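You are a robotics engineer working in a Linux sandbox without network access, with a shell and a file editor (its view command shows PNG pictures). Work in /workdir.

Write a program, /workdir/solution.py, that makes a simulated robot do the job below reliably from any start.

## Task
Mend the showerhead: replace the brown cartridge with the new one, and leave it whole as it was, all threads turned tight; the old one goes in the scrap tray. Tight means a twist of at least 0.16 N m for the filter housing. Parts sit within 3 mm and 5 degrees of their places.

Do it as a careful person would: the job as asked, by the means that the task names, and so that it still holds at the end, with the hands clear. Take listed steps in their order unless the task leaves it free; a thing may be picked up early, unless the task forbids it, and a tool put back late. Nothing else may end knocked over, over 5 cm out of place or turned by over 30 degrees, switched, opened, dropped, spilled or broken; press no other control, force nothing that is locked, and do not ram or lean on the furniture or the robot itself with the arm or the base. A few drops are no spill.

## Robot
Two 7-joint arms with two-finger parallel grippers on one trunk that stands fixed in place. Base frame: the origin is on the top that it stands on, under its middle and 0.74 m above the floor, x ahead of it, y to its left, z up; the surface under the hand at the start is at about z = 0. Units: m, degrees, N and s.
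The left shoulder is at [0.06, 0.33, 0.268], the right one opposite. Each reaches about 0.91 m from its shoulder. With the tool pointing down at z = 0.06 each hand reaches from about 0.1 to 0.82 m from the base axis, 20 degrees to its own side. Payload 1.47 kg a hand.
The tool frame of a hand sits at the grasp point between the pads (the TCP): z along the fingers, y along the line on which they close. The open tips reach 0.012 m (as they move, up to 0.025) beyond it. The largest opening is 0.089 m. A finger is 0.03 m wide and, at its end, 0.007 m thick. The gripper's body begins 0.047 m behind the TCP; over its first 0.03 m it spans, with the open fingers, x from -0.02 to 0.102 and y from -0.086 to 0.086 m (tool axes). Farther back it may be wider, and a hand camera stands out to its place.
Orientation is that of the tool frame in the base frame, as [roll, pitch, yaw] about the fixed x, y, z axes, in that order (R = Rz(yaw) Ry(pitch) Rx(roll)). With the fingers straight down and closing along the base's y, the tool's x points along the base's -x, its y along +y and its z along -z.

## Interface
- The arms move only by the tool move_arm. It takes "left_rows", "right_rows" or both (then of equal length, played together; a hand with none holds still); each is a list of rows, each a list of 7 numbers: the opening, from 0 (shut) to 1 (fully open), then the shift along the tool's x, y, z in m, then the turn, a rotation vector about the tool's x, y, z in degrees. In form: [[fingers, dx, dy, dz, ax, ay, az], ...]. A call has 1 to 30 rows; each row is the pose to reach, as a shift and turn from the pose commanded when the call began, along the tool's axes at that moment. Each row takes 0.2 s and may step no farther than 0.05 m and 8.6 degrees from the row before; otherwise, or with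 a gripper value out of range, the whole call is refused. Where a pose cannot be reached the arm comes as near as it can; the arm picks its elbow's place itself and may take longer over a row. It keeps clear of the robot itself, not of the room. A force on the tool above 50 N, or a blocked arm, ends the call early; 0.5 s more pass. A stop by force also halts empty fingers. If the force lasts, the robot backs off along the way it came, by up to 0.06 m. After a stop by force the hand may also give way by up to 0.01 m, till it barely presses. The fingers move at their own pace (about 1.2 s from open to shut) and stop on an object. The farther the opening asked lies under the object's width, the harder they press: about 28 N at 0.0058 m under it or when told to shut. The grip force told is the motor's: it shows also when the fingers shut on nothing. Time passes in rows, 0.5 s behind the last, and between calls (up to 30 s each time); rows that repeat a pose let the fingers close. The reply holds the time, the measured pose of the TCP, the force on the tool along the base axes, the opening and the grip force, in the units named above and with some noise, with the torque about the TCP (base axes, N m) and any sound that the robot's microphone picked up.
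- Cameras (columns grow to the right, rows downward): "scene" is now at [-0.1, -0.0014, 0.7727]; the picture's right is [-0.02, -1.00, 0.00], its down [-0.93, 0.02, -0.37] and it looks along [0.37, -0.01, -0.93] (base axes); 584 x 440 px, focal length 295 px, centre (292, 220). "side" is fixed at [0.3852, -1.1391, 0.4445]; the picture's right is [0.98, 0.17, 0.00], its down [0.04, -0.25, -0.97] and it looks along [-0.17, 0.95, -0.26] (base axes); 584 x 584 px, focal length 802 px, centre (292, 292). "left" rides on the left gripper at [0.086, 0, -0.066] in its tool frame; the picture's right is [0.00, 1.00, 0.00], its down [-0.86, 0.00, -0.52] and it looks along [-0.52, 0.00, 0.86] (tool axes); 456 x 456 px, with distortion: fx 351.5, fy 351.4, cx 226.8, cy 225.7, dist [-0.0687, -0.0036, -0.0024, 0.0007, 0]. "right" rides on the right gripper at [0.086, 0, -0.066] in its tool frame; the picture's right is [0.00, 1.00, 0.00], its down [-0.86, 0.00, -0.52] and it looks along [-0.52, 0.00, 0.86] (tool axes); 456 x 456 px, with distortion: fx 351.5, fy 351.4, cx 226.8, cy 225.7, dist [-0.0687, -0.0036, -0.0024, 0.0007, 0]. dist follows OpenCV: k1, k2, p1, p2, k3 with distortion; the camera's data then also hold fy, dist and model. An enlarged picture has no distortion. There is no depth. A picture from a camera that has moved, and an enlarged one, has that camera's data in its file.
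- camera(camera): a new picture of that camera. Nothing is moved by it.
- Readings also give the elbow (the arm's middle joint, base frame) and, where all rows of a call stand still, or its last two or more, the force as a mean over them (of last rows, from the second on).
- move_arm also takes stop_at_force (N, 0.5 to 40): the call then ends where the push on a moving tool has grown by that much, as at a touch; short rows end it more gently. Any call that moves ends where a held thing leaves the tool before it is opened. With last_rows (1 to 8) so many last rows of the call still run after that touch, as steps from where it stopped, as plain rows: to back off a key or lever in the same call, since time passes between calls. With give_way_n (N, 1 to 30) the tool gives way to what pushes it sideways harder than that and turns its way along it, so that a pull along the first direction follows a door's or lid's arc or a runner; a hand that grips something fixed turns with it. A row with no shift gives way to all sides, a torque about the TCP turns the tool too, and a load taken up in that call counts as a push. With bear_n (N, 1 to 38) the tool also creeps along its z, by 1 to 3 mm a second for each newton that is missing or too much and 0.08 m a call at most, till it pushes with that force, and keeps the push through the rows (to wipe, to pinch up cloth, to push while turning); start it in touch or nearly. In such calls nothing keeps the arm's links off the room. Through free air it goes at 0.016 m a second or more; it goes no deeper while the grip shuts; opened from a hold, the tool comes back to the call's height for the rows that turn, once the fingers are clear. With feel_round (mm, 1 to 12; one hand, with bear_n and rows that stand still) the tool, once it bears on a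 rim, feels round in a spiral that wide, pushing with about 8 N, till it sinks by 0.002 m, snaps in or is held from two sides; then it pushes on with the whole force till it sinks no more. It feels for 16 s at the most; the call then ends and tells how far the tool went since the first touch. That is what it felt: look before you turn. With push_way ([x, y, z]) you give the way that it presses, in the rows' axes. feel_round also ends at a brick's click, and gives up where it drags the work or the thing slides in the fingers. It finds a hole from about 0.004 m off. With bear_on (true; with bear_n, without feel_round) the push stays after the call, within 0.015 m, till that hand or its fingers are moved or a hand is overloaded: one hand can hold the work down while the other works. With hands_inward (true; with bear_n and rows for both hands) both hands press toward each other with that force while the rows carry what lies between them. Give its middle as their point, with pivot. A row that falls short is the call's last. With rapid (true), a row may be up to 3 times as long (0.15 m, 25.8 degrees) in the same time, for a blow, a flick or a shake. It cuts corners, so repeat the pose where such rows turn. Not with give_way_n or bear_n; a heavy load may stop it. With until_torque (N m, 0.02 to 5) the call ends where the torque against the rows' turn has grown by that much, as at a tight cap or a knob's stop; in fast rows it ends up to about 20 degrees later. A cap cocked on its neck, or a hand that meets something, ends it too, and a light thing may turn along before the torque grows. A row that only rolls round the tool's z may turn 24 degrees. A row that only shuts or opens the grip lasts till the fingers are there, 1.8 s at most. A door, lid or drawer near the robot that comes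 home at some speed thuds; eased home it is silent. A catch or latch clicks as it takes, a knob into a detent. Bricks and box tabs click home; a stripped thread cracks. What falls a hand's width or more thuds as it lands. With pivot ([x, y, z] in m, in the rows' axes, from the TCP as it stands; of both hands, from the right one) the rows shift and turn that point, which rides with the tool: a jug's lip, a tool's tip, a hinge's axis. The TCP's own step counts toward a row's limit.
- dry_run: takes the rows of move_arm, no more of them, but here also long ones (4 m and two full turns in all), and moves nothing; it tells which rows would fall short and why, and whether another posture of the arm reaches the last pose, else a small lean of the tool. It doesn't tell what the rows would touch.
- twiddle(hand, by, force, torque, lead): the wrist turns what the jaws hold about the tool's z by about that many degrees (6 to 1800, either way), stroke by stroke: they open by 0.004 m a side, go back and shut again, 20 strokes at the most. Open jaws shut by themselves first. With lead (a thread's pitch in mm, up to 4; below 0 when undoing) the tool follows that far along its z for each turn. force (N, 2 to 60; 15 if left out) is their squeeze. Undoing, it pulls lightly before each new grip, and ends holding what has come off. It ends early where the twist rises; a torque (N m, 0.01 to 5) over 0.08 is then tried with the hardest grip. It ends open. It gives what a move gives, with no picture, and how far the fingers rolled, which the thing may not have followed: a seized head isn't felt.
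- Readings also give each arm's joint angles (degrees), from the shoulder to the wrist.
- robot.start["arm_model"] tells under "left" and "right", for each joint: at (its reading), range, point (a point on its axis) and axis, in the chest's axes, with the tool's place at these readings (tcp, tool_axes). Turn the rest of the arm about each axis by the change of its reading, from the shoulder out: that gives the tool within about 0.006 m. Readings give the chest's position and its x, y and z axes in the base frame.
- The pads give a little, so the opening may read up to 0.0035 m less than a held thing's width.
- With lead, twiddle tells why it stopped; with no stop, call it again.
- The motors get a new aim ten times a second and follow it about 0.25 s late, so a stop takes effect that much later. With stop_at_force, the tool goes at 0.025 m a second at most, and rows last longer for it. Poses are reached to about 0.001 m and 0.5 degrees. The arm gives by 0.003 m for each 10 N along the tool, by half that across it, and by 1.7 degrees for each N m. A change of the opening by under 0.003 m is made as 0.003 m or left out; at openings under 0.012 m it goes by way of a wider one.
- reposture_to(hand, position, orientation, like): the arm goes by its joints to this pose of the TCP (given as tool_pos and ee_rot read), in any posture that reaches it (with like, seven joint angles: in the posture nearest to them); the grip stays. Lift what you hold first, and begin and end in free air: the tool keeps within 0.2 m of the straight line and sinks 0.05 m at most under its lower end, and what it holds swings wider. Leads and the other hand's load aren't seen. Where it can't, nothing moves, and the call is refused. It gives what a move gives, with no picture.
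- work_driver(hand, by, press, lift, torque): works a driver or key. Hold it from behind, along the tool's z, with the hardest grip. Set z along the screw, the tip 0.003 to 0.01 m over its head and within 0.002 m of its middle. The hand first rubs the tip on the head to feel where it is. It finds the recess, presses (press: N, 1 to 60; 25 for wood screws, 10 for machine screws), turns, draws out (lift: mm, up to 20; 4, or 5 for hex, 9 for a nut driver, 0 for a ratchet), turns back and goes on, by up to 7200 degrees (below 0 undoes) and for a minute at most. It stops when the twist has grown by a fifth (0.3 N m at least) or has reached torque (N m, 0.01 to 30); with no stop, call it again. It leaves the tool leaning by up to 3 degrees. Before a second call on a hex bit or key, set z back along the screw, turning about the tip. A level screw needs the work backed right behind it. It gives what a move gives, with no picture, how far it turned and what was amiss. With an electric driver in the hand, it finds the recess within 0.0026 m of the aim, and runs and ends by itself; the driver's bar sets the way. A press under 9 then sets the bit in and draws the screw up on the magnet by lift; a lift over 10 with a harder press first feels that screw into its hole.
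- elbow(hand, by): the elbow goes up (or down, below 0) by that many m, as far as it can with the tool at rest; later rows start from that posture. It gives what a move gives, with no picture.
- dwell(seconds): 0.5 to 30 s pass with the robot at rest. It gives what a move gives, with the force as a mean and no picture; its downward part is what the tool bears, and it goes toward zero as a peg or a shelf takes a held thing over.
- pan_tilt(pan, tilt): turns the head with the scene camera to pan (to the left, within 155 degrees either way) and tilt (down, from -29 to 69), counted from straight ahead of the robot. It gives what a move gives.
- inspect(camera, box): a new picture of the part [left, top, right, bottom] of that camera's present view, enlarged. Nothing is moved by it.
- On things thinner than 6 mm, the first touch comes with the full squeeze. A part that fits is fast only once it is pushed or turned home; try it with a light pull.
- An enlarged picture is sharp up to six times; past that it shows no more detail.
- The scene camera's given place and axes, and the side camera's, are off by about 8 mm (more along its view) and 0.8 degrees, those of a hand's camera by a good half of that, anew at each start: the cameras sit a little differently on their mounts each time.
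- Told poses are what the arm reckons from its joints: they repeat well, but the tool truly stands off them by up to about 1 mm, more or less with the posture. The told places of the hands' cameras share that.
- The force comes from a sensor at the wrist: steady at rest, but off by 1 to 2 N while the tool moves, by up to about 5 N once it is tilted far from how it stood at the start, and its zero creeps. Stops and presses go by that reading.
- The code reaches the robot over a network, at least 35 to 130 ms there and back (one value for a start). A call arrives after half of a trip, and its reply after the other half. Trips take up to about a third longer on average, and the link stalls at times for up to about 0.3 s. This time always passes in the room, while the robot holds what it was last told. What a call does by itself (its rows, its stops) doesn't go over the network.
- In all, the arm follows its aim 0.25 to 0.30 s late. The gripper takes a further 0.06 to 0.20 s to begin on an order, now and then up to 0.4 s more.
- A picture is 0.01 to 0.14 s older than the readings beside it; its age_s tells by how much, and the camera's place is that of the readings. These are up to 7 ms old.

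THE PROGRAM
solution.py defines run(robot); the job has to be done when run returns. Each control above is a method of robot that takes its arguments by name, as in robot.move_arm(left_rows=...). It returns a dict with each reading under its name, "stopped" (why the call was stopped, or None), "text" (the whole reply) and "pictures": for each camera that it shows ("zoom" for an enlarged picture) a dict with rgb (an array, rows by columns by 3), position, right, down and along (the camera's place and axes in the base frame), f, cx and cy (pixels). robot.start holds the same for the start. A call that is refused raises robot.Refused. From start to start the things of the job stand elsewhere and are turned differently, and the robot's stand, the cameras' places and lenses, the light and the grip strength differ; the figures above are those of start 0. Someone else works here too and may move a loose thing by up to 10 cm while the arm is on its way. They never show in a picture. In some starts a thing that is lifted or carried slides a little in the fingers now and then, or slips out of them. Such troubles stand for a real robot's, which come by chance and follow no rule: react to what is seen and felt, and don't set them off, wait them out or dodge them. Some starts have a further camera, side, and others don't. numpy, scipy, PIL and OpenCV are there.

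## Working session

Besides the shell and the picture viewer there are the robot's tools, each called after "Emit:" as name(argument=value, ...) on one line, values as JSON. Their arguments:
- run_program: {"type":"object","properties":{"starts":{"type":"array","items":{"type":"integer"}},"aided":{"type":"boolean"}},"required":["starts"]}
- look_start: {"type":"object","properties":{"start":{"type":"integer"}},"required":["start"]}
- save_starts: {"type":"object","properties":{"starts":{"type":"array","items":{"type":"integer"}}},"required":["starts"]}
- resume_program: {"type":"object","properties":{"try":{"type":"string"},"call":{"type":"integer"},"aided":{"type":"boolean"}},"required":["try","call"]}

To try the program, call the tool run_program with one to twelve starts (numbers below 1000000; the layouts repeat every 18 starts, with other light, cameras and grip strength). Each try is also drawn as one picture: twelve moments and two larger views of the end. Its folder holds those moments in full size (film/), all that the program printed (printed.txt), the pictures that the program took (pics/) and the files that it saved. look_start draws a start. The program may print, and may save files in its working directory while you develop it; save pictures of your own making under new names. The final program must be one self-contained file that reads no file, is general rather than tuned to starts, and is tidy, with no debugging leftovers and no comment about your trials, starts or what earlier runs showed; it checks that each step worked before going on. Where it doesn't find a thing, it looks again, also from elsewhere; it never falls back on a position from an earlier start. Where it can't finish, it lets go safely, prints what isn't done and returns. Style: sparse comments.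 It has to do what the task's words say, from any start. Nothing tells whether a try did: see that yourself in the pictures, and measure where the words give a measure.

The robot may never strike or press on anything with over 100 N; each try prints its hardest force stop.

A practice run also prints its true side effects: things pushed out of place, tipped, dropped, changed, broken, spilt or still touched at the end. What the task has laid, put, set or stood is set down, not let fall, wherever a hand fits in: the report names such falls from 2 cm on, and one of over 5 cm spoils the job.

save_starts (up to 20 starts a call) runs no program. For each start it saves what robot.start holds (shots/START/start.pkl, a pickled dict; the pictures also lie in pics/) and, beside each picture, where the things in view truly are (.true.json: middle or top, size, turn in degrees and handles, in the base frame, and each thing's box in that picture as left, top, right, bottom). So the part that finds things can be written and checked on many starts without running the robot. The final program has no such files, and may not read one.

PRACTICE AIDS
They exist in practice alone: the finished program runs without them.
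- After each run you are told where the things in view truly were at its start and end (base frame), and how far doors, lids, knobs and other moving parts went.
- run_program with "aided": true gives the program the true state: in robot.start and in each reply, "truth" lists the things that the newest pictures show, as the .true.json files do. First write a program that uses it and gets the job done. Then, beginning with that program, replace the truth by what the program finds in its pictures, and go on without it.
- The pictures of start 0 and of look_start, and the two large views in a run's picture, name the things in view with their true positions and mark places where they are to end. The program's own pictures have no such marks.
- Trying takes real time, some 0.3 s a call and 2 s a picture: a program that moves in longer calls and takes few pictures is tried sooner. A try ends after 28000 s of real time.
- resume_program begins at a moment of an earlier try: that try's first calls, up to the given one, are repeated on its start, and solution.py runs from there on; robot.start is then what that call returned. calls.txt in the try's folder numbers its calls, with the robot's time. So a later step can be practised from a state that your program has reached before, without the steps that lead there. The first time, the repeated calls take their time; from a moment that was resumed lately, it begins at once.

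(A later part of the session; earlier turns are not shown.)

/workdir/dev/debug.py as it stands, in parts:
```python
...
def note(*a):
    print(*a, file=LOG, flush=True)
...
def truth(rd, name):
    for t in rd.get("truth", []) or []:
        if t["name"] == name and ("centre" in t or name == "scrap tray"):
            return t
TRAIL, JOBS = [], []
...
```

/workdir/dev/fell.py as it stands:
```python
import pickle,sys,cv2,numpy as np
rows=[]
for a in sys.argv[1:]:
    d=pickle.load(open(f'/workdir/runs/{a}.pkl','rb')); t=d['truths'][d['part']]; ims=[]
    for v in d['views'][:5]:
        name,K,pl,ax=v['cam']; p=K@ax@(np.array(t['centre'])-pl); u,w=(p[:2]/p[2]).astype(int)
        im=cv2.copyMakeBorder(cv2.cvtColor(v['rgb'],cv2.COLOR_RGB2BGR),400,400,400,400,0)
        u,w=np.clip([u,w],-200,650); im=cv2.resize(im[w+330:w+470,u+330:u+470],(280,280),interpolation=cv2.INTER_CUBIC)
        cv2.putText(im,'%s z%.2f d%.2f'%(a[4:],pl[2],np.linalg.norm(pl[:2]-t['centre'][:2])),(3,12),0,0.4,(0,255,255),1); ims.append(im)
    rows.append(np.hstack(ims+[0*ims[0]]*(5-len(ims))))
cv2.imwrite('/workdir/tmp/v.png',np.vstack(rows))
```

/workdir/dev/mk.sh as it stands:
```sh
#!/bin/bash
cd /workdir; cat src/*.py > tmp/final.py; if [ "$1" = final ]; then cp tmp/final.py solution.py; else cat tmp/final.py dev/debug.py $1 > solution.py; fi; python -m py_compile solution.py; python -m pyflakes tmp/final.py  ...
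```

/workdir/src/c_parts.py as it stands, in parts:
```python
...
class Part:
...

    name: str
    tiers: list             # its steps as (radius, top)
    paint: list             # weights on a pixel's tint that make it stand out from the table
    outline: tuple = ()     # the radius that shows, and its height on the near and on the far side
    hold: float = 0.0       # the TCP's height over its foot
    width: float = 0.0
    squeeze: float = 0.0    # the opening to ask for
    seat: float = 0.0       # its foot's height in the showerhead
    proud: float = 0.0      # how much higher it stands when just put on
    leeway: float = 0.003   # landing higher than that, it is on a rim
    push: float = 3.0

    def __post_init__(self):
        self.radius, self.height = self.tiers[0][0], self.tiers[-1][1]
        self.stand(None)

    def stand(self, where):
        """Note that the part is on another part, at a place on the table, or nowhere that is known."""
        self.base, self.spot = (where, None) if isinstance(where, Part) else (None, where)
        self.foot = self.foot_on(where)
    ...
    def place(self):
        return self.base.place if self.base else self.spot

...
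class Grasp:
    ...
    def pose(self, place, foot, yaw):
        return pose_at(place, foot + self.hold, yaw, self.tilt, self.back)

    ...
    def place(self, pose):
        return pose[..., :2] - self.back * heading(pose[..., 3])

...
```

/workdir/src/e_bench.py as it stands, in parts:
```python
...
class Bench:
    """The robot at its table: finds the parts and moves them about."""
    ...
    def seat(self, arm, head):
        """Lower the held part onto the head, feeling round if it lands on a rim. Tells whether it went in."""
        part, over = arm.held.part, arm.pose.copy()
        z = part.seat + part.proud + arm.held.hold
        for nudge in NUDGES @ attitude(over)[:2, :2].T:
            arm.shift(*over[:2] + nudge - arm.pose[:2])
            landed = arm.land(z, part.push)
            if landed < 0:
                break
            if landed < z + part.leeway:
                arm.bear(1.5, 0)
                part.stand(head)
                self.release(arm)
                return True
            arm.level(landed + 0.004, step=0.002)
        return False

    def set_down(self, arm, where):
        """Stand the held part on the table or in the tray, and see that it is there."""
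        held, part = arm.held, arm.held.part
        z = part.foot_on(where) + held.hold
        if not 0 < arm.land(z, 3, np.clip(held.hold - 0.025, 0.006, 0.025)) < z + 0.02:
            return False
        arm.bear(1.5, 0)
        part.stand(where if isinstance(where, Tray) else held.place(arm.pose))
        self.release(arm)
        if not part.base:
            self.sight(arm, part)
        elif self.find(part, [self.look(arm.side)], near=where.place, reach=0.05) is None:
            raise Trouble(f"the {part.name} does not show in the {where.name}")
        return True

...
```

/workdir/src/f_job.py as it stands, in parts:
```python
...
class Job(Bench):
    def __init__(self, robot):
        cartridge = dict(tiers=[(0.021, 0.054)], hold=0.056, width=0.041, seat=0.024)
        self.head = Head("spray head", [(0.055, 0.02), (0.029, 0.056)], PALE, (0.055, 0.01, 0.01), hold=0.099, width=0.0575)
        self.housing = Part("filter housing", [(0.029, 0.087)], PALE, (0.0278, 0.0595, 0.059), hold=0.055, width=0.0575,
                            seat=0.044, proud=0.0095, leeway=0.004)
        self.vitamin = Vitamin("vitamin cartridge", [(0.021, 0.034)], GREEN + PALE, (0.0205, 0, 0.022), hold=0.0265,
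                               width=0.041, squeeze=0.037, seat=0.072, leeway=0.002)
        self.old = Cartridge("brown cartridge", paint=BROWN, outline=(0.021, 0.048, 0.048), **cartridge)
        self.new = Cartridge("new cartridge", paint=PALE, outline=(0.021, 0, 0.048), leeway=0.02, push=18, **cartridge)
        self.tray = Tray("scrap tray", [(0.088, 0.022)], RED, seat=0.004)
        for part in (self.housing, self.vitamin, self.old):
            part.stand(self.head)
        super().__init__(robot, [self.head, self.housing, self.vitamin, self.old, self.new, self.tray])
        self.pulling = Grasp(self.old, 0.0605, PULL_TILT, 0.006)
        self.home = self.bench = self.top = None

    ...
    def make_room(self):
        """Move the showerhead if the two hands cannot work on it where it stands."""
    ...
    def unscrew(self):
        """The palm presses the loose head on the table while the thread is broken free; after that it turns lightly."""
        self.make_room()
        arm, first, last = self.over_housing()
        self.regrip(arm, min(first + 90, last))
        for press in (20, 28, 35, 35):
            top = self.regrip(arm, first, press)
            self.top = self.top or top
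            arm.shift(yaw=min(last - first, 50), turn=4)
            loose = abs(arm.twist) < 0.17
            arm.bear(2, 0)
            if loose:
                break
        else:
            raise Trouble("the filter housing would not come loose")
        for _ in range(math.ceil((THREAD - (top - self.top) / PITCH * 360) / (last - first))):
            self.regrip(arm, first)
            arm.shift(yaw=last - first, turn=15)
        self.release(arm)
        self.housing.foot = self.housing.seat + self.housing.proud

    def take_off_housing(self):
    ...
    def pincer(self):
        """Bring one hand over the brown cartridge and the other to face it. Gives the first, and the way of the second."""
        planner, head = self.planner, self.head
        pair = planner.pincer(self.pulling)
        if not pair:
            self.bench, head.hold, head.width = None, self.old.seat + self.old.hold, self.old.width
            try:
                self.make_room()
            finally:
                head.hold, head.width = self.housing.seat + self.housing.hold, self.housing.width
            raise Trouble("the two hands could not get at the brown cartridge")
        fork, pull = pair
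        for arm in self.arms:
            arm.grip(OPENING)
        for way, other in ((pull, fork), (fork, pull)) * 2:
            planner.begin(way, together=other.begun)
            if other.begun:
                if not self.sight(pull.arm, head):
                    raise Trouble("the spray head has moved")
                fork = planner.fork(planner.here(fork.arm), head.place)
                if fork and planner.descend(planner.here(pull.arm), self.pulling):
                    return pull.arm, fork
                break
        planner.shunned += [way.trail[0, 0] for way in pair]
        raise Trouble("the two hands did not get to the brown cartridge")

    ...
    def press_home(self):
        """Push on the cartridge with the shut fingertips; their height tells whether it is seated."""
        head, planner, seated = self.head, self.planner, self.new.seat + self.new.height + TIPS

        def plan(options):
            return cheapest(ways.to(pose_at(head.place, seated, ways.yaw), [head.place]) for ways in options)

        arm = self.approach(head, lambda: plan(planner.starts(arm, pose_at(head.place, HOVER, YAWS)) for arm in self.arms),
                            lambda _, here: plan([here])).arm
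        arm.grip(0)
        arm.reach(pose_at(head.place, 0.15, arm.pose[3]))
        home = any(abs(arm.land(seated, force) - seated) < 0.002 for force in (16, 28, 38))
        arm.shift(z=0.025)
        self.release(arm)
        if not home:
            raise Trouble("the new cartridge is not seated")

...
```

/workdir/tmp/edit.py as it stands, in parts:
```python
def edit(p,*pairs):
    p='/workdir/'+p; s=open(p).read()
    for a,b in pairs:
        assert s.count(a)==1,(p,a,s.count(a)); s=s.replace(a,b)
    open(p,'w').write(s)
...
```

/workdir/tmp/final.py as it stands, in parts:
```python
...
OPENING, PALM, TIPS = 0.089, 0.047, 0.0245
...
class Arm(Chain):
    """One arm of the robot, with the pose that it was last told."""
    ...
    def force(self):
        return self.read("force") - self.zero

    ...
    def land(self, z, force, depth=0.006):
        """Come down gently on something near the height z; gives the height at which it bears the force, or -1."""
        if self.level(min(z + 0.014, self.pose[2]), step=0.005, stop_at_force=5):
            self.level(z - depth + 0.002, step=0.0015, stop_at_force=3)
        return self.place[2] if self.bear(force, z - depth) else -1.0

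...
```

```bash
cd /workdir && ls runs/039*/fell*.pkl && python dev/fell.py 039_start60/fell0 039_start70/fell1 039_start75/fell1 039_start79/fell2 039_start57/fell1 && for d in runs/039*; do echo $d; cat $d/printed.txt | cut -c1-220; done
```

```text
runs/039_start57/fell1.pkl
runs/039_start60/fell0.pkl
runs/039_start61/fell1.pkl
runs/039_start63/fell1.pkl
runs/039_start65/fell1.pkl
runs/039_start65/fell2.pkl
runs/039_start70/fell1.pkl
runs/039_start71/fell1.pkl
runs/039_start75/fell1.pkl
runs/039_start78/fell1.pkl
runs/039_start79/fell1.pkl
runs/039_start79/fell2.pkl
runs/039_start81/fell1.pkl
runs/039_start88/fell1.pkl
runs/039_start57
FELL vitamin cartridge ([0.109, -0.152, 0.084], 0, [0.072, 0.096]) from head 0.001 strainer ([0.11, -0.151, 0.098], 0)
runs/039_start60
FELL new cartridge ([0.181, -0.402, 0.027], 0, [0.0, 0.054]) from head 0.292 strainer False
FELL new cartridge ([0.246, -0.431, 0.027], 0, [0.0, 0.054]) from head 0.328 strainer False
FELL new cartridge ([0.215, -0.319, 0.021], 90, [-0.008, 0.05]) from head 0.212 strainer False
runs/039_start61
FELL filter housing ([0.337, -0.031, -0.711], 90, [-0.751, -0.671]) from head 0.222 strainer False
runs/039_start63
FELL filter housing ([0.528, -0.442, -0.711], 90, [-0.75, -0.672]) from head 0.576 strainer False
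runs/039_start65
FELL vitamin cartridge ([0.214, -0.093, 0.012], 0, [0.0, 0.024]) from head 0.084 strainer ([0.214, -0.093, 0.026], 0)
FELL vitamin cartridge ([0.224, -0.124, 0.012], 0, [0.0, 0.024]) from head 0.115 strainer ([0.291, -0.138, 0.008], 180)
runs/039_start70
FELL filter housing ([0.273, 0.488, 0.028], 90, [-0.006, 0.063]) from head 0.281 strainer False
runs/039_start71
FELL vitamin cartridge ([0.19, 0.191, 0.012], 0, [0.0, 0.024]) from head 0.118 strainer ([0.24, 0.2, 0.008], 0)
runs/039_start75
FELL brown cartridge ([0.11, -0.148, 0.077], 4, [0.048, 0.106]) from head 0.003 strainer False
runs/039_start78
FELL vitamin cartridge ([0.282, -0.17, 0.021], 90, [-0.008, 0.05]) from head 0.117 strainer ([0.347, -0.219, 0.008], 180)
runs/039_start79
FELL filter housing ([0.22, -0.051, 0.044], 0, [0.0, 0.087]) from head 0.128 strainer False
FELL brown cartridge ([0.128, 0.039, 0.079], 6, [0.049, 0.109]) from head 0.001 strainer False
runs/039_start81
FELL vitamin cartridge None from head None strainer None
runs/039_start88
FELL vitamin cartridge ([0.111, 0.098, 0.012], 180, [0.0, 0.024]) from head 0.155 strainer ([0.107, -0.018, 0.008], 0)
```

View /workdir/tmp/v.png

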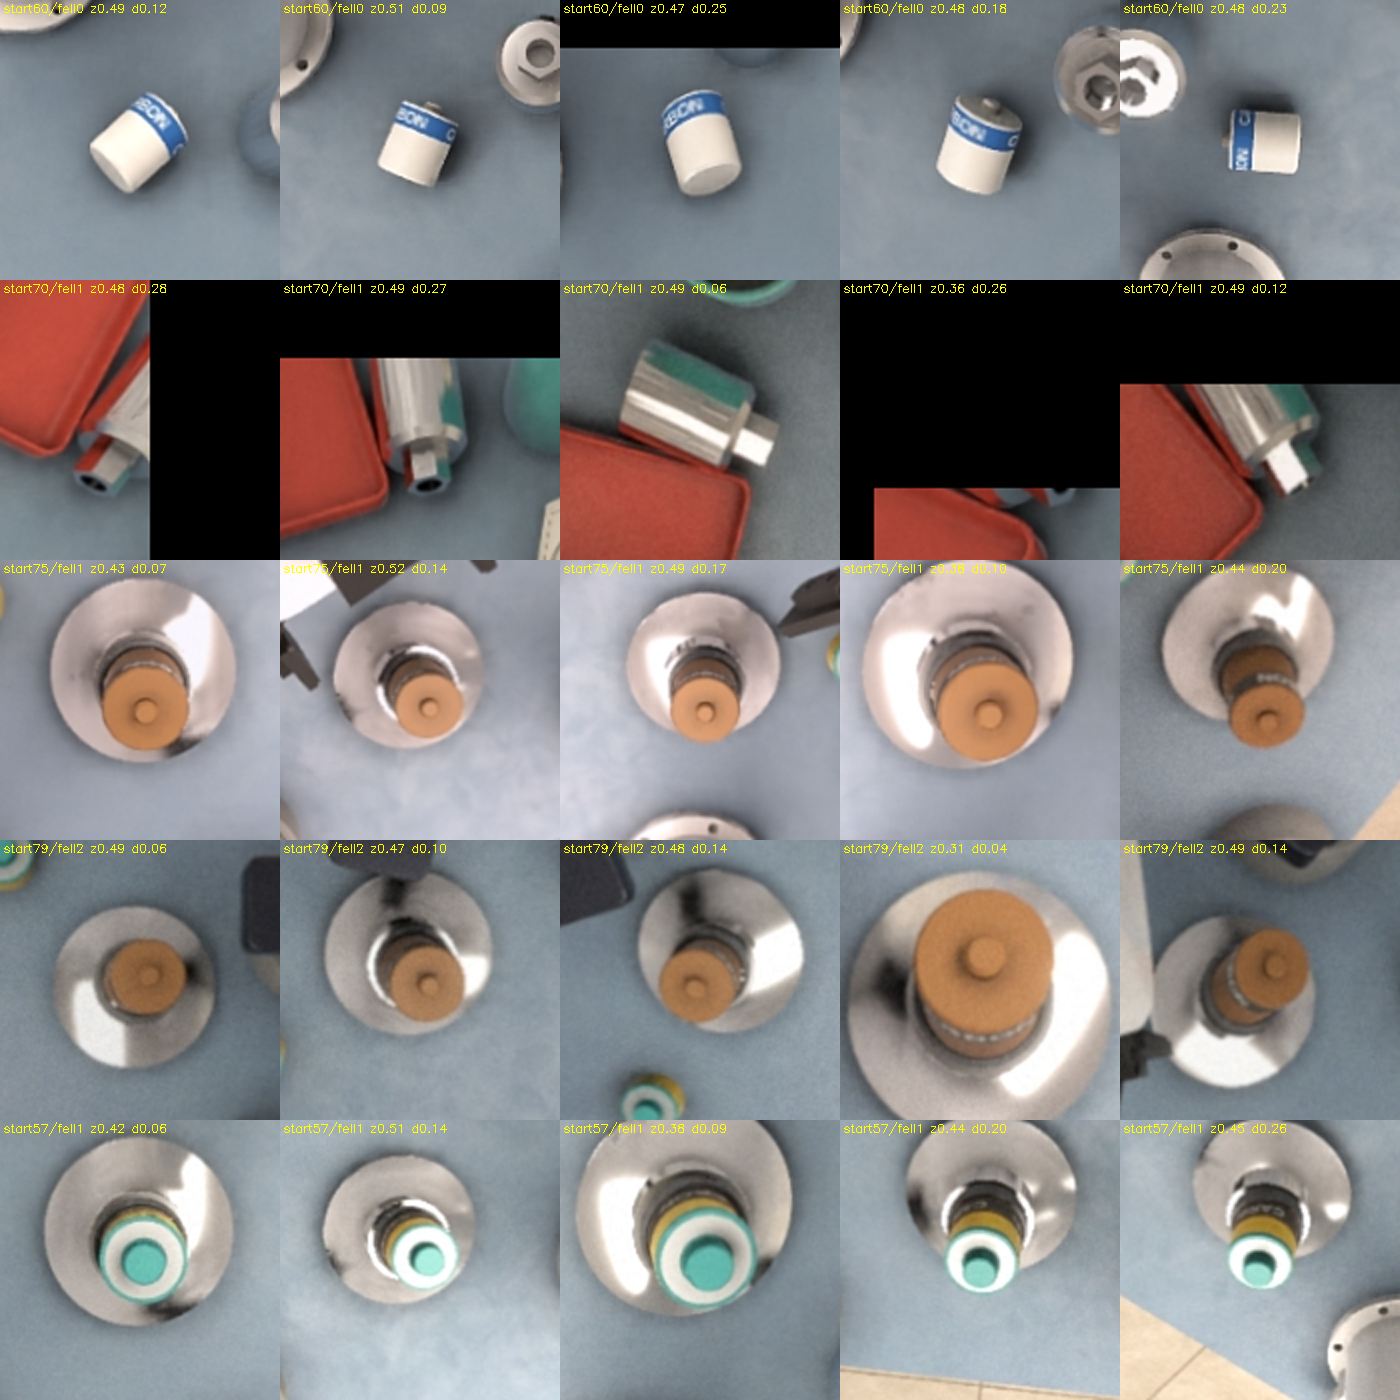

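```bash
cd /workdir && grep -n "" runs/039_start60/log.txt | cut -c1-230 | sed -n '/new cartridge/,$p' | tail -70; grep -l SLIP runs/0[23]*/log.txt | while read f; do echo $f; grep -A2 SLIP $f | cut -c1-200; done | head -90
```

```text
47:#237 begin right [  0.1275   0.1006   0.1903 -84.1     15.    ] dq 0.0 ease 0.031 None
48:#238 locate scrap tray right [0.126 0.108] err [1. 2.] z 0.240 None
49:     held brown cartridge back,side,z [ -4.4  -0.  -33.3] tilt 0
50:#247 land right brown cartridge z 0.0645 d 0.2 [ 0.  -0.5  3.2]
51:#252 locate brown cartridge right [0.1272 0.1054] err [ 0.2 -0.6] z 0.241 0
52:#252 transfer new cartridge ('right', array([ 0.19, -0.47]), 'tilt', 15, '', 'ease 0.012', array([308., 308., 308., 298., 288., 288., 288.]), array([0.19  , 0.0575, 0.0725, 0.0725, 0.0725, 0.0575, 0.19  ])) 6.1s
53:#253 route right 4 0.5s
54:#262 begin right [  0.2051  -0.388    0.1898 -52.6     15.    ] dq 1.0 ease 0.012 None
55:#263 locate new cartridge right [ 0.1832 -0.3592] err [0.2 0.8] z 0.240 0
56:#267 locate new cartridge right [ 0.1828 -0.359 ] err [-0.2  1. ] z 0.148 0
57:#270 transfer new cartridge ('right', array([ 0.19, -0.47]), 'tilt', 15, '', 'ease 0.015', array([-52., -52., -62., -72., -72., -72.]), array([0.0575, 0.0725, 0.0725, 0.0725, 0.0575, 0.19  ])) 4.1s
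58:  #274 move_arm ['stopped in row 3 (right hand): the held thing left the tool; the commanded pose is now the measured one']
59:#274 SLIP right new cartridge hand [  0.1883  -0.417    0.0734 -62.3255  14.8   ] gap 0.0 t 435.8
60:      right [('new cartridge', [0.181, -0.402, 0.027], 0, None), ('strainer', [0.039, -0.169, 0.026], 0, None)]
61:      scene [('new cartridge', [0.181, -0.402, 0.027], 0, None), ('strainer', [0.039, -0.169, 0.026], 0, None)]
62:#280 route right 2 0.0s
63:#287 route right 2 0.0s
64:#290 route right 2 0.0s
65:#294 route right 2 0.0s
66:#297 route right 2 0.0s
67:#301 transfer new cartridge ('right', 'spray head', 'tilt', 0, '', 'ease 0.009', array([24., 24., 24., 60., 96., 96., 96.]), array([0.19 , 0.056, 0.177, 0.177, 0.177, 0.08 , 0.19 ])) 1.2s
68:#302 route left 3 0.1s
69:#306 route right 3 0.2s
70:#316 begin right [ 0.1883 -0.4163  0.1896 24.4007 -0.1   ] dq 7.0 ease 0.009 None
71:#317 locate new cartridge right [ 0.1806 -0.4007] err [-0.4  1.3] z 0.265 0
72:#317 transfer new cartridge ('right', array([ 0.25, -0.44]), 'tilt', 15, '', 'ease 0.017', array([332., 332., 332., 334., 336., 336., 336.]), array([0.19  , 0.0575, 0.0725, 0.0725, 0.0725, 0.0575, 0.19  ])) 7.5s
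73:#318 route right 2 0.0s
74:#321 begin right [  0.2118  -0.4178   0.1897 -28.5259  15.    ] dq 4.0 ease 0.017 None
75:#322 locate new cartridge right [ 0.1806 -0.4009] err [-0.4  1.1] z 0.240 0
76:#324 locate new cartridge right [ 0.18   -0.4009] err [-1.   1.1] z 0.148 0
77:#329 transfer new cartridge ('right', array([ 0.25, -0.44]), 'tilt', 15, '', 'ease 0.014', array([-28., -28., -26., -24., -24., -24.]), array([0.0575, 0.0725, 0.0725, 0.0725, 0.0575, 0.19  ])) 2.6s
78:#344 land right new cartridge z 0.0575 d 0.4 [-0.3 -0.1  3.4]
79:#348 locate new cartridge right [ 0.2512 -0.4393] err [0.2 0.7] z 0.240 0
80:#348 transfer new cartridge ('right', 'spray head', 'tilt', 0, '', 'ease 0.022', array([336., 336., 336., 396., 456., 456., 456.]), array([0.19 , 0.056, 0.177, 0.177, 0.177, 0.08 , 0.19 ])) 1.6s
81:#349 route right 2 0.0s
82:#353 begin right [  0.252   -0.4386   0.1897 -24.0005   0.1   ] dq 5.0 ease 0.022 None
83:#354 locate new cartridge right [ 0.252  -0.4395] err [1.  0.5] z 0.264 0
84:#358 locate new cartridge right [ 0.2512 -0.4395] err [0.2 0.5] z 0.171 0
85:#363 transfer new cartridge ('right', 'spray head', 'tilt', 0, '', 'ease 0.022', array([-24., -24.,  48., 120., 120., 120.]), array([0.056, 0.177, 0.177, 0.177, 0.08 , 0.19 ])) 0.2s
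86:  #365 move_arm ['stopped in row 6 (right hand): the held thing left the tool; the commanded pose is now the measured one']
87:#365 SLIP right new cartridge hand [  0.2514  -0.4402   0.1585 -24.       0.4   ] gap 0.0129 t 554.5
88:      right [('new cartridge', [0.246, -0.431, 0.027], 0, None), ('strainer', [0.039, -0.169, 0.026], 0, None)]
89:      scene [('new cartridge', [0.246, -0.431, 0.027], 0, None), ('strainer', [0.039, -0.169, 0.026], 0, None)]
90:#371 route right 3 0.1s
91:#378 route right 2 0.0s
92:#380 route right 2 0.0s
93:#382 route right 2 0.0s
94:#386 route right 2 0.0s
95:#390 transfer new cartridge ('right', 'spray head', 'tilt', 0, '', 'ease 0.022', array([192., 192., 192., 252., 312., 312., 312.]), array([0.19 , 0.056, 0.177, 0.177, 0.177, 0.08 , 0.19 ])) 1.7s
96:#391 route right 4 0.3s
97:#395 route right 3 0.1s
98:#400 begin right [  0.2516  -0.4402   0.1904 191.9993  -0.1   ] dq 2.0 ease 0.022 None
99:#401 locate new cartridge right [ 0.2452 -0.4309] err [-0.8  0.1] z 0.265 0
100:#405 locate new cartridge right [ 0.2296 -0.3683] err [0.6 0.7] z 0.172 0
101:#409 transfer new cartridge ('right', 'spray head', 'tilt', 0, '', 'ease 0.015', array([216., 216., 216., 264., 312., 312., 312.]), array([0.19 , 0.056, 0.177, 0.177, 0.177, 0.08 , 0.19 ])) 1.2s
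102:#410 route right 2 0.0s
103:#414 begin right [  0.2294  -0.3682   0.1903 216.      -0.    ] dq 2.0 ease 0.015 None
104:#415 locate new cartridge right [ 0.2294 -0.3687] err [0.4 0.3] z 0.265 0
105:#419 locate new cartridge right [ 0.2292 -0.3685] err [0.2 0.5] z 0.171 0
106:#422 transfer new cartridge ('right', 'spray head', 'tilt', 0, '', 'ease 0.015', array([216., 216., 264., 312., 312., 312.]), array([0.056, 0.177, 0.177, 0.177, 0.08 , 0.19 ])) 0.2s
107:  #424 move_arm ['stopped in row 5 (right hand): the held thing left the tool; the commanded pose is now the measured one']
108:#424 SLIP right new cartridge hand [  0.2285  -0.3686   0.1484 215.899    0.2   ] gap 0.0207 t 626.4
109:      right [('new cartridge', [0.215, -0.319, 0.021], 90, None), ('strainer', [0.039, -0.169, 0.026], 0, None)]
110:      scene [('new cartridge', [0.215, -0.319, 0.021], 90, None), ('strainer', [0.039, -0.169, 0.026], 0, None)]
111:#430 route right 3 0.1s
112:#438 route right 2 0.0s
113:#440 route right 2 0.0s
114:#443 route right 2 0.0s
115:#447 route right 2 0.0s
116:peak MB 270 cpu 99
runs/035_start34/log.txt
#188 SLIP right vitamin cartridge hand [ 0.2142  0.2128  0.1065 72.0002  0.    ] gap 0.0413 t 287.4
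      right [('vitamin cartridge', [0.215, 0.214, 0.092], 0, None), ('strainer', [0.215, 0.214, 0.106], 0, None)]
      scene [('vitamin cartridge', [0.215, 0.213, 0.092], 0, None), ('strainer', [0.215, 0.214, 0.106], 0, None)]
--
#209 SLIP right vitamin cartridge hand [ 0.2142  0.2124  0.1195 72.      0.    ] gap 0.0408 t 314.6
      right [('vitamin cartridge', [0.215, 0.213, 0.106], 0, None), ('strainer', [0.215, 0.213, 0.12], 0, None)]
      scene [('vitamin cartridge', [0.214, 0.213, 0.106], 0, None), ('strainer', [0.215, 0.213, 0.12], 0, None)]
runs/037_start38/log.txt
#58 SLIP right spray head hand [   0.1751    0.2197    0.181  -376.4482   15.0001] gap 0.0061 t 115.7
      right [('spray head', [0.156, 0.222, 0.028], 0, None)]
      scene [('spray head', [0.156, 0.222, 0.028], 0, None)]
runs/037_start39/log.txt
#287 SLIP right new cartridge hand [  0.2547  -0.4025   0.1908 120.       0.    ] gap 0.0076 t 413.5
      right [('new cartridge', [0.255, -0.404, 0.027], 0, None)]
      scene [('new cartridge', [0.255, -0.404, 0.027], 0, None), ('strainer', [0.219, -0.168, 0.026], 0, None)]
runs/037_start41/log.txt
#298 SLIP left brown cartridge hand [   0.0438    0.1695    0.1318 -168.2      15.    ] gap 0.0 t 430.9
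      left [('strainer', [0.159, 0.102, 0.026], 0, None), ('brown cartridge', [0.049, 0.17, 0.077], 1, None)]
      scene [('strainer', [0.159, 0.102, 0.026], 0, None), ('brown cartridge', [0.049, 0.17, 0.077], 1, None)]
runs/039_start57/log.txt
#185 SLIP left vitamin cartridge hand [  0.1106  -0.1524   0.1184 -23.9      0.4   ] gap 0.0368 t 289.7
      left [('vitamin cartridge', [0.109, -0.152, 0.084], 0, None), ('strainer', [0.11, -0.151, 0.098], 0, None)]
      scene [('vitamin cartridge', [0.109, -0.152, 0.084], 0, None), ('strainer', [0.11, -0.151, 0.098], 0, None)]
runs/039_start60/log.txt
#274 SLIP right new cartridge hand [  0.1883  -0.417    0.0734 -62.3255  14.8   ] gap 0.0 t 435.8
      right [('new cartridge', [0.181, -0.402, 0.027], 0, None), ('strainer', [0.039, -0.169, 0.026], 0, None)]
      scene [('new cartridge', [0.181, -0.402, 0.027], 0, None), ('strainer', [0.039, -0.169, 0.026], 0, None)]
--
#365 SLIP right new cartridge hand [  0.2514  -0.4402   0.1585 -24.       0.4   ] gap 0.0129 t 554.5
      right [('new cartridge', [0.246, -0.431, 0.027], 0, None), ('strainer', [0.039, -0.169, 0.026], 0, None)]
      scene [('new cartridge', [0.246, -0.431, 0.027], 0, None), ('strainer', [0.039, -0.169, 0.026], 0, None)]
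--
#424 SLIP right new cartridge hand [  0.2285  -0.3686   0.1484 215.899    0.2   ] gap 0.0207 t 626.4
      right [('new cartridge', [0.215, -0.319, 0.021], 90, None), ('strainer', [0.039, -0.169, 0.026], 0, None)]
      scene [('new cartridge', [0.215, -0.319, 0.021], 90, None), ('strainer', [0.039, -0.169, 0.026], 0, None)]
runs/039_start61/log.txt
#164 SLIP left filter housing hand [ 0.2197 -0.0805  0.1761 24.2995  0.3   ] gap 0.0 t 265.6
      left [('strainer', [0.127, 0.04, 0.098], 0, None), ('filter housing', [0.337, -0.031, -0.711], 90, None)]
      scene [('strainer', [0.127, 0.04, 0.098], 0, None), ('filter housing', [0.337, -0.031, -0.711], 90, None)]
runs/039_start63/log.txt
#138 SLIP left filter housing hand [ 0.1894 -0.1403  0.176  48.1993 -0.2   ] gap 0.0 t 270.3
      left [('strainer', [0.157, -0.002, 0.098], 0, None), ('filter housing', [0.528, -0.442, -0.711], 90, None)]
      scene [('strainer', [0.157, -0.002, 0.098], 0, None), ('filter housing', [0.528, -0.442, -0.711], 90, None)]
runs/039_start65/log.txt
#163 SLIP left vitamin cartridge hand [   0.2389   -0.1262    0.1196 -144.4      -0.    ] gap 0.0372 t 278.7
      left [('vitamin cartridge', [0.214, -0.093, 0.012], 0, None), ('strainer', [0.214, -0.093, 0.026], 0, None)]
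      scene [('vitamin cartridge', [0.214, -0.093, 0.012], 0, None), ('strainer', [0.214, -0.093, 0.026], 0, None)]
--
#216 SLIP left vitamin cartridge hand [  0.2369  -0.1224   0.0919 -50.2761  14.7002] gap 0.0364 t 376.3
      left [('vitamin cartridge', [0.224, -0.124, 0.012], 0, None), ('strainer', [0.291, -0.138, 0.008], 180, None)]
      scene [('vitamin cartridge', [0.224, -0.124, 0.012], 0, None), ('strainer', [0.291, -0.138, 0.008], 180, None)]
runs/039_start70/log.txt
#144 SLIP right filter housing hand [   0.2313    0.2769    0.1755 -246.       -0.    ] gap 0.0 t 233.7
      right [('strainer', [0.213, 0.212, 0.098], 0, None), ('filter housing', [0.273, 0.488, 0.028], 90, None)]
      scene [('strainer', [0.213, 0.212, 0.098], 0, None), ('filter housing', [0.273, 0.488, 0.028], 90, None)]
runs/039_start71/log.txt
#179 SLIP right vitamin cartridge hand [   0.1903    0.1899    0.1189 -120.       -0.    ] gap 0.0369 t 278.8
      right [('vitamin cartridge', [0.19, 0.191, 0.012], 0, None), ('strainer', [0.24, 0.2, 0.008], 0, None)]
      scene [('vitamin cartridge', [0.19, 0.191, 0.012], 0, None), ('strainer', [0.24, 0.2, 0.008], 0, None)]
runs/039_start75/log.txt
#234 SLIP left brown cartridge hand [   0.1044   -0.1529    0.1644 -155.6      15.3   ] gap 0.0 t 359.5
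      left [('strainer', [0.22, -0.17, 0.026], 0, None), ('brown cartridge', [0.11, -0.148, 0.077], 4, None)]
      scene [('strainer', [0.22, -0.17, 0.026], 0, None), ('brown cartridge', [0.11, -0.148, 0.077], 4, None)]
runs/039_start78/log.txt
#167 SLIP left vitamin cartridge hand [  0.23    -0.1402   0.1695 -48.1003   0.1   ] gap 0.0368 t 286.0
      left [('vitamin cartridge', [0.282, -0.17, 0.021], 90, None)]
      scene [('vitamin cartridge', [0.282, -0.17, 0.021], 90, None)]
runs/039_start79/log.txt
#160 SLIP left filter housing hand [ 0.22   -0.0497  0.1752 24.0007  0.2   ] gap 0.0 t 271.6
      left [('strainer', [0.129, 0.039, 0.098], 0, None), ('filter housing', [0.22, -0.051, 0.044], 0, None)]
      scene [('strainer', [0.129, 0.039, 0.098], 0, None), ('filter housing', [0.22, -0.051, 0.044], 0, None)]
--
#301 SLIP left brown cartridge hand [   0.1262    0.0312    0.1319 -119.8797   15.4002] gap 0.0 t 458.9
      left [('strainer', [0.219, -0.05, 0.026], 0, None), ('brown cartridge', [0.128, 0.039, 0.079], 6, None)]
      scene [('strainer', [0.219, -0.05, 0.026], 0, None), ('brown cartridge', [0.128, 0.039, 0.079], 6, None)]
runs/039_start81/log.txt
#179 SLIP right vitamin cartridge hand [   0.1701    0.0478    0.119  -151.1995   -0.3   ] gap 0.0363 t 361.6
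      right [('vitamin cartridge', [0.172, 0.108, 0.012], 180, None)]
      scene [('vitamin cartridge', [0.172, 0.108, 0.012], 180, None)]
runs/039_start88/log.txt
#352 SLIP right vitamin cartridge hand [   0.1283    0.1875    0.1194 -390.0993    0.2   ] gap 0.0377 t 509.6
      right [('vitamin cartridge', [0.111, 0.098, 0.012], 180, None), ('strainer', [0.107, -0.018, 0.008], 0, None)]
      scene [('vitamin cartridge', [0.111, 0.098, 0.012], 180, None), ('strainer', [0.107, -0.018, 0.008], 0, None)]
```

```bash
cd /workdir && head -47 runs/039_start60/log.txt | cut -c1-170 | grep -v route; for f in runs/03[4-9]*/log.txt; do echo -n "$(echo $f | cut -d/ -f2): "; grep -E " land (left|right) (filter|vitamin|brown|new|spray)" $f | sed -E 's/.* land (left|right) ([a-z]).* d (-?[0-9.]+) .*/\2\3/' | tr '\n' ' '; echo; done
```

```text
#33 locate spray head right [ 0.1836 -0.1094] err [2.6 1.6] z 0.457 0
#33 locate scrap tray right [0.127  0.1065] err [2.  0.5] z 0.457 None
#33 locate new cartridge right [ 0.1838 -0.3592] err [0.8 0.8] z 0.457 0
#33 transfer new cartridge ('right', array([ 0.19, -0.44]), 'tilt', 15, '', 'ease 0.012', array([308., 308., 308., 298., 288., 288., 288.]), array([0.19  , 0.0575, 0.0725
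#33 bench None [ 0.1836 -0.1094] 9.9s
#40 begin left [   0.1836   -0.1095    0.1902 -120.1       0.2   ] dq 1.0 ease 0.059 150
#41 locate spray head left [ 0.1824 -0.1114] err [ 1.4 -0.4] z 0.248 0
#43 locate spray head left [ 0.1822 -0.1114] err [ 1.2 -0.4] z 0.219 0
#61 land left None z 0.0840 d 0.9 [-0.2  2.9 18.7]
#109 transfer filter housing ('left', array([ 0.25, -0.23]), 'tilt', 0, '', 'ease 0.022', array([60., 60., 60., 66., 72., 72., 72.]), array([0.19  , 0.1085, 0.176 , 0.176
#115 begin left [ 0.1822 -0.1113  0.19   60.     -0.    ] dq 0.0 ease 0.022 None
#116 locate spray head left [ 0.1822 -0.1102] err [ 0.2 -0.2] z 0.249 0
#118 locate spray head left [ 0.1818 -0.111 ] err [-0.2 -1. ] z 0.225 0
#121 transfer filter housing ('left', array([ 0.25, -0.23]), 'tilt', 0, '', 'ease 0.022', array([60., 60., 66., 72., 72., 72.]), array([0.1085, 0.176 , 0.176 , 0.176 , 0.
#136 land left filter housing z 0.0550 d -0.1 [-0.1 -0.8  2.8]
#140 locate filter housing left [ 0.2517 -0.2298] err [ 1.7 -0.8] z 0.249 0
#140 transfer vitamin cartridge ('left', array([ 0.04, -0.17]), 'tilt', 0, '', 'ease 0.016', array([ 12.,  12.,  12.,  -6., -24., -24., -24.]), array([0.19  , 0.0985, 0.1
#151 begin left [ 0.1816 -0.111   0.1896 11.9005 -0.3   ] dq 2.0 ease 0.016 None
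#152 locate spray head left [ 0.1822 -0.1098] err [0.2 0.2] z 0.248 0
#155 locate spray head left [ 0.1816 -0.1102] err [-0.4 -0.2] z 0.197 0
#160 transfer vitamin cartridge ('left', array([ 0.04, -0.17]), 'tilt', 0, '', 'ease 0.016', array([ 12.,  12.,  -6., -24., -24., -24.]), array([0.0985, 0.1195, 0.1195, 0
#174 land left vitamin cartridge z 0.0265 d -0.5 [ 0.3 -0.8  2.9]
#180 locate vitamin cartridge left [ 0.0388 -0.1689] err [-0.2  0.1] z 0.249 0
#197 begin right [   0.1758   -0.1129    0.1898 -155.9743   14.9   ] dq 1.0 ease 0.027 None
#203 begin left [ 0.2548 -0.0573  0.1603 36.0118 44.9004] dq 2.0 ease 0.027 None
#204 locate spray head right [ 0.1828 -0.1096] err [0.8 0.4] z 0.240 0
#215 land left None z 0.0425 d -0.9 [ 0.3 -0.7  6.9]
#228 transfer brown cartridge ('right', 'scrap tray', 'tilt', 15.0, 'swing', 'ease 0.031', array([-156., -156.]), array([0.1648, 0.19  ])) 0.5s
#233 REFUSED reposture_to it found no way there; nothing moved right L [-35.8, 27.3, 84.1, 133.0, 22.8, 50.8, 69.0] R [82.0, -6.3, 15.4, 119.2, 133.8, -56.5, 22.4] like [
#237 begin right [  0.1275   0.1006   0.1903 -84.1     15.    ] dq 0.0 ease 0.031 None
034_start19: s0.8 f-1055.0 f0.0 v-0.3 b0.4 n0.1 v4.7 v4.5 v5.4 v6.7 v0.7 f0.3 s0.3 
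034_start20: s-0.2 f0.8 v-0.1 b-0.6 b-0.2 n-0.2 v0.7 f3.1 
034_start21: f0.4 v0.2 b3.4 n30.5 n28.4 n31.0 n30.9 n31.1 n29.4 n29.2 n32.0 n30.5 n30.8 n27.5 n2.7 n4.5 v0.3 f4.8 f7.3 f6.9 f7.0 f4.5 f7.0 f7.0 f7.2 f7.1 f6.9 f7.0 f4.6 f0.7 
034_start23: s1.0 f0.5 v-0.1 b0.0 n0.2 
034_start24: f0.2 v-0.5 
035_start27: f0.4 v-0.5 b0.5 n0.4 v-0.4 f0.3 
035_start28: s0.2 f-0.5 v0.0 b0.8 b-1060.0 b-1056.0 b1.5 b0.5 n0.7 v0.1 f0.7 s0.1 
035_start29: f0.2 v-0.2 b-0.1 n0.2 v0.5 f0.4 
035_start30: s0.0 f0.9 v0.9 b2.2 n0.5 v-0.2 f2.1 s1.6 
035_start31: 
035_start32: s0.4 f0.0 v-0.6 b0.4 n0.2 v-0.7 f1.1 s0.9 
035_start33: s12.6 f0.4 v0.0 b0.2 b-0.4 n-0.2 v0.6 f-0.3 s0.2 
035_start34: f-0.4 
035_start35: f1.0 v-0.1 b-0.3 n0.7 v0.3 f-0.2 
035_start36: 
035_start40: s0.0 f0.1 v-0.3 b0.0 n0.1 v-0.3 f0.7 s0.9 
035_start44: f0.6 v-0.2 b0.4 
037_start37: s0.4 f0.2 v-0.1 b1.1 n0.1 v3.3 v0.1 f0.2 s0.2 
037_start38: s0.1 f0.3 v-0.1 b0.7 b0.0 n0.7 v0.2 f0.5 s0.7 
037_start39: f0.1 v-0.4 b1.2 n0.9 v0.2 f0.4 
037_start41: f0.2 v-0.7 b-24.9 n0.2 v-0.3 f2.5 
037_start42: f0.8 v0.2 b0.6 n-0.8 n0.2 v0.4 f-0.1 
037_start43: f0.2 v-0.6 b6.9 n0.0 v0.3 f0.2 
037_start45: f0.2 v-0.2 b0.0 n0.0 v0.4 f0.6 
037_start47: f0.1 v0.3 b0.6 b0.3 n0.1 v-0.2 f0.2 
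037_start49: s0.3 f0.1 v-0.4 b0.6 n1.3 v-0.2 f-0.1 s-0.1 
037_start52: f1.0 v-0.6 b0.2 n-0.1 v0.0 f-0.3 
037_start54: f-0.2 v0.1 b-0.5 n-0.1 n0.4 v0.6 f0.7 
037_start62: f0.3 v-0.3 b0.5 n0.2 n-0.1 v-0.6 f0.2 
039_start57: f-0.6 
039_start60: f-0.1 v-0.5 b0.2 n0.4 
039_start61: 
039_start63: 
039_start65: f1.3 
039_start70: 
039_start71: f0.6 
039_start75: f-0.4 v-0.2 
039_start78: f0.5 
039_start79: f-0.4 v-0.3 
039_start81: f0.5 
039_start88: f-0.1 v0.4 b0.3 n0.3 
```

```bash
cd /workdir && cp -r src bak/src_039 && cat tmp/edit.py && cat > tmp/e1.py <<'EOF'
import sys; sys.path.insert(0,'/workdir/tmp')
from edit import *
edit('/workdir/src/c_parts.py',
('''    seat: float = 0.0       # its foot's height in the showerhead
    proud: float = 0.0      # how much higher it stands when just put on
    leeway: float = 0.003   # landing higher than that, it is on a rim
    push: float = 3.0
''','''    seat: float = 0.0       # its foot's height when it is put on the showerhead
    leeway: float = 0.003   # landing that much higher, it is on a rim
'''))
edit('/workdir/src/e_bench.py',
("z = part.seat + part.proud + arm.held.hold","z = part.seat + arm.held.hold"),
("landed = arm.land(z, part.push)","landed = arm.land(z, 3)"),
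("np.clip(held.hold - 0.025, 0.006, 0.025)","np.clip(held.hold - 0.025, 0.006, 0.03)"))
edit('/workdir/src/f_job.py',
("cartridge = dict(tiers=[(0.021, 0.054)], hold=0.056, width=0.041, seat=0.024)","cartridge = dict(tiers=[(0.021, 0.054)], width=0.041)"),
("seat=0.044, proud=0.0095, leeway=0.004)","seat=0.0535, leeway=0.004)"),
("outline=(0.021, 0.048, 0.048), **cartridge)","outline=(0.021, 0.048, 0.048), hold=0.056, seat=0.024, **cartridge)"),
("leeway=0.02, push=18, **cartridge)","hold=0.042, seat=0.036, leeway=0.009, **cartridge)"),
("        self.housing.foot = self.housing.seat + self.housing.proud\n",""),
("""            self.bench, head.hold, head.width = None, self.old.seat + self.old.hold, self.old.width
            try:
                self.make_room()
            finally:
                head.hold, head.width = self.housing.seat + self.housing.hold, self.housing.width
""","""            by_housing = head.hold, head.width
            self.bench, head.hold, head.width = None, self.old.seat + self.old.hold, self.old.width
            try:
                self.make_room()
            finally:
                head.hold, head.width = by_housing
"""),
("self.new.seat + self.new.height + TIPS","self.old.seat + self.new.height + TIPS"))
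EOF
python tmp/e1.py && cat > tmp/x.py <<'EOF'

_shift = Arm.shift
def shift(s, *a, **k):
    if JOBS and s.held is JOBS[0].pulling and JOBS[0].old.base and k.get("z") == 0.01:
        for i in range(12):
            r = _shift(s, z=0.002); note("PULL", i, s.pose[2].round(4), s.place[2], s.force.round(1))
        for i in range(12):
            r = _shift(s, z=-0.002); note("BACK", i, s.pose[2].round(4), s.place[2], s.force.round(1))
            if s.force[2] > 2: break
    return _shift(s, *a, **k)
Arm.shift = shift
_rel = Bench.release
def release(self, arm):
    part = arm.held and arm.held.part
    _rel(self, arm)
    if part is self.new:
        SPY.camera(camera=arm.side); note("NEW", truth(SPY.rd, "new cartridge"))
Bench.release = release
EOF
dev/mk.sh tmp/x.py
```

```text
def edit(p,*pairs):
    p='/workdir/'+p; s=open(p).read()
    for a,b in pairs:
        assert s.count(a)==1,(p,a,s.count(a)); s=s.replace(a,b)
    open(p,'w').write(s)
def cut(p,a,b,new):
    p='/workdir/'+p; s=open(p).read(); i=s.index(a); j=s.index(b,i) if b else len(s)
    open(p,'w').write(s[:i]+new+s[j:])
1669 tmp/final.pyTraceback (most recent call last):
  File "/workdir/tmp/e1.py", line 3, in <module>
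    edit('/workdir/src/c_parts.py',
    ~~~~^^^^^^^^^^^^^^^^^^^^^^^^^^^
    ('''    seat: float = 0.0       # its foot's height in the showerhead
    ^^^^^^^^^^^^^^^^^^^^^^^^^^^^^^^^^^^^^^^^^^^^^^^^^^^^^^^^^^^^^^^^^^^^^
    ...<4 lines>...
        leeway: float = 0.003   # landing that much higher, it is on a rim
        ^^^^^^^^^^^^^^^^^^^^^^^^^^^^^^^^^^^^^^^^^^^^^^^^^^^^^^^^^^^^^^^^^^
    '''))
    ^^^^^
  File "/workdir/tmp/edit.py", line 2, in edit
    p='/workdir/'+p; s=open(p).read()
                       ~~~~^^^
FileNotFoundError: [Errno 2] No such file or directory: '/workdir//workdir/src/c_parts.py'
```

Emit:
run_program(starts=[60,39], aided=true)

```text
start 60: the program ran to its end; ended at 420 s after 271 calls; force stops 0; side effects: sf spent was dropped, not set down; picture: runs/040_start60/film.png
truly, at the start (base frame, m): spray head middle [0.181, -0.111, 0.028], turned -30.0 degrees; new cartridge middle [0.183, -0.36, 0.027], turned -92.0 degrees; filter housing middle [0.181, -0.111, 0.088], turned -30.0 degrees; scrap tray top [0.125, 0.106, 0.004], turned -95.0 degrees; leaflet middle [0.471, -0.222, 0.133], turned -98.0 degrees; pen pot middle [0.365, 0.13, 0.05], turned -97.0 degrees; face tissues box middle [0.585, -0.73, 0.06], turned -81.0 degrees
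truly, at the end (base frame, m): spray head middle [0.181, -0.111, 0.028], turned -24.0 degrees; new cartridge middle [0.183, -0.36, 0.027], turned -92.0 degrees; vitamin cartridge middle [0.041, -0.17, 0.012], turned -60.0 degrees; strainer middle [0.041, -0.17, 0.026], turned -60.0 degrees; filter housing middle [0.249, -0.23, 0.044], turned 167.0 degrees; brown cartridge middle [0.1, 0.156, 0.032], turned 66.0 degrees; scrap tray top [0.123, 0.106, 0.004], turned -94.0 degrees; scrap tray middle [0.123, 0.106, 0.011], turned -94.0 degrees; pen pot middle [0.365, 0.13, 0.05], turned -97.0 degrees; leaflet middle [0.471, -0.222, 0.133], turned -98.0 degrees
FELL brown cartridge ([0.1, 0.156, 0.032], 70, [-0.005, 0.069]) from head 0.279 strainer False

start 39: the program ran to its end; ended at 270 s after 176 calls; force stops 0; side effects: none; picture: runs/040_start39/film.png
truly, at the start (base frame, m): spray head middle [0.109, -0.151, 0.028], turned -122.0 degrees; new cartridge middle [0.254, -0.403, 0.027], turned 122.0 degrees; filter housing middle [0.109, -0.151, 0.088], turned -122.0 degrees; scrap tray top [0.211, 0.051, 0.004], turned -57.0 degrees; leaflet middle [0.469, -0.258, 0.133], turned -96.0 degrees; pen pot middle [0.365, 0.03, 0.05], turned -97.0 degrees; scrap tray middle [0.211, 0.051, 0.011], turned -57.0 degrees; face tissues box middle [0.585, -0.83, 0.06], turned -81.0 degrees
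truly, at the end (base frame, m): spray head middle [0.108, -0.151, 0.028], turned -106.0 degrees; new cartridge middle [0.254, -0.403, 0.027], turned 122.0 degrees; filter housing middle [0.108, -0.151, 0.097], turned 51.0 degrees; scrap tray top [0.211, 0.051, 0.004], turned -57.0 degrees; leaflet middle [0.469, -0.258, 0.133], turned -96.0 degrees; pen pot middle [0.365, 0.03, 0.05], turned -97.0 degrees; scrap tray middle [0.211, 0.051, 0.011], turned -57.0 degrees
FELL filter housing ([0.108, -0.151, 0.097], 0, [0.053, 0.14]) from head 0.0 strainer False
```

```bash
cd /workdir && sed -i "s#'/workdir/src/#'src/#" tmp/e1.py && python tmp/e1.py && cat > tmp/x.py <<'EOF'

_shift = Arm.shift
def shift(s, *a, **k):
    if JOBS and s.held is JOBS[0].pulling and JOBS[0].old.base and k.get("z") == 0.01:
        for i in range(12):
            r = _shift(s, z=0.002); note("PULL", i, s.pose[2].round(4), s.place[2], s.force.round(1))
        for i in range(12):
            r = _shift(s, z=-0.002); note("BACK", i, s.pose[2].round(4), s.place[2], s.force.round(1))
            if s.force[2] > 2: break
    return _shift(s, *a, **k)
Arm.shift = shift
_rel = Bench.release
def release(self, arm):
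    part = arm.held and arm.held.part
    _rel(self, arm)
    if part is self.new:
        SPY.camera(camera=arm.side); note("NEW", truth(SPY.rd, "new cartridge"))
Bench.release = release
EOF
dev/mk.sh tmp/x.py; grep -c DROP solution.py; grep -c proud solution.py
```

```text
1667 tmp/final.py
0
0
```

Emit:
run_program(starts=[60,39], aided=true)

```text
start 60: the program ran to its end; ended at 880 s after 616 calls; force stops 0; side effects: none; picture: runs/041_start60/film.png
truly, at the start (base frame, m): spray head middle [0.181, -0.111, 0.028], turned -30.0 degrees; new cartridge middle [0.183, -0.36, 0.027], turned -92.0 degrees; filter housing middle [0.181, -0.111, 0.088], turned -30.0 degrees; scrap tray top [0.125, 0.106, 0.004], turned -95.0 degrees; leaflet middle [0.471, -0.222, 0.133], turned -98.0 degrees; pen pot middle [0.365, 0.13, 0.05], turned -97.0 degrees; face tissues box middle [0.585, -0.73, 0.06], turned -81.0 degrees
truly, at the end (base frame, m): spray head middle [0.35, 0.002, 0.028], turned -60.0 degrees; new cartridge middle [0.165, -0.069, 0.021], turned 23.0 degrees; vitamin cartridge middle [0.258, -0.174, 0.012], turned -9.0 degrees; strainer middle [0.354, 0.003, 0.036], turned 136.0 degrees; filter housing middle [0.04, -0.14, 0.044], turned 125.0 degrees; brown cartridge middle [0.125, 0.104, 0.031], turned 46.0 degrees; scrap tray top [0.125, 0.106, 0.004], turned -95.0 degrees; leaflet middle [0.479, -0.226, 0.133], turned -101.0 degrees; pen pot middle [0.365, 0.13, 0.05], turned -97.0 degrees; scrap tray middle [0.125, 0.106, 0.011], turned -95.0 degrees
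#330 Trying again: the new cartridge slipped out of the fingers.
#494 Trying again: the new cartridge slipped out of the fingers.
#549 Trying again: the new cartridge slipped out of the fingers.
#582 Trying again: the fingers missed the new cartridge.
#598 Trying again: the fingers missed the new cartridge.
#606 Trying again: no hand can get at the new cartridge.
#610 Stopped: no hand can get at the new cartridge.

start 39: the program ran to its end; ended at 898 s after 546 calls; force stops 0; side effects: none; picture: runs/041_start39/film.png
truly, at the start (base frame, m): spray head middle [0.109, -0.151, 0.028], turned -122.0 degrees; new cartridge middle [0.254, -0.403, 0.027], turned 122.0 degrees; filter housing middle [0.109, -0.151, 0.088], turned -122.0 degrees; scrap tray top [0.211, 0.051, 0.004], turned -57.0 degrees; leaflet middle [0.469, -0.258, 0.133], turned -96.0 degrees; pen pot middle [0.365, 0.03, 0.05], turned -97.0 degrees; scrap tray middle [0.211, 0.051, 0.011], turned -57.0 degrees; face tissues box middle [0.585, -0.83, 0.06], turned -81.0 degrees
truly, at the end (base frame, m): spray head middle [0.176, -0.522, 0.028], turned 149.0 degrees; new cartridge middle [0.13, -0.072, 0.027], turned 95.0 degrees; vitamin cartridge middle [0.219, -0.169, 0.012], turned -108.0 degrees; strainer middle [0.219, -0.169, 0.026], turned -108.0 degrees; filter housing middle [0.127, -0.59, 0.044], turned -61.0 degrees; brown cartridge middle [0.211, 0.053, 0.031], turned -46.0 degrees; scrap tray top [0.211, 0.051, 0.004], turned -57.0 degrees; scrap tray middle [0.211, 0.051, 0.011], turned -57.0 degrees; pen pot middle [0.365, 0.03, 0.05], turned -97.0 degrees; leaflet middle [0.469, -0.258, 0.133], turned -96.0 degrees; pen pot middle [0.585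, 0.33, 0.05], turned -99.0 degrees
#520 Trying again: no hand can get at the new cartridge.
#524 Trying again: no hand can get at the new cartridge.
#528 Trying again: no hand can get at the new cartridge.
#532 Trying again: no hand can get at the new cartridge.
#536 Trying again: no hand can get at the new cartridge.
#540 Stopped: no hand can get at the new cartridge.
```

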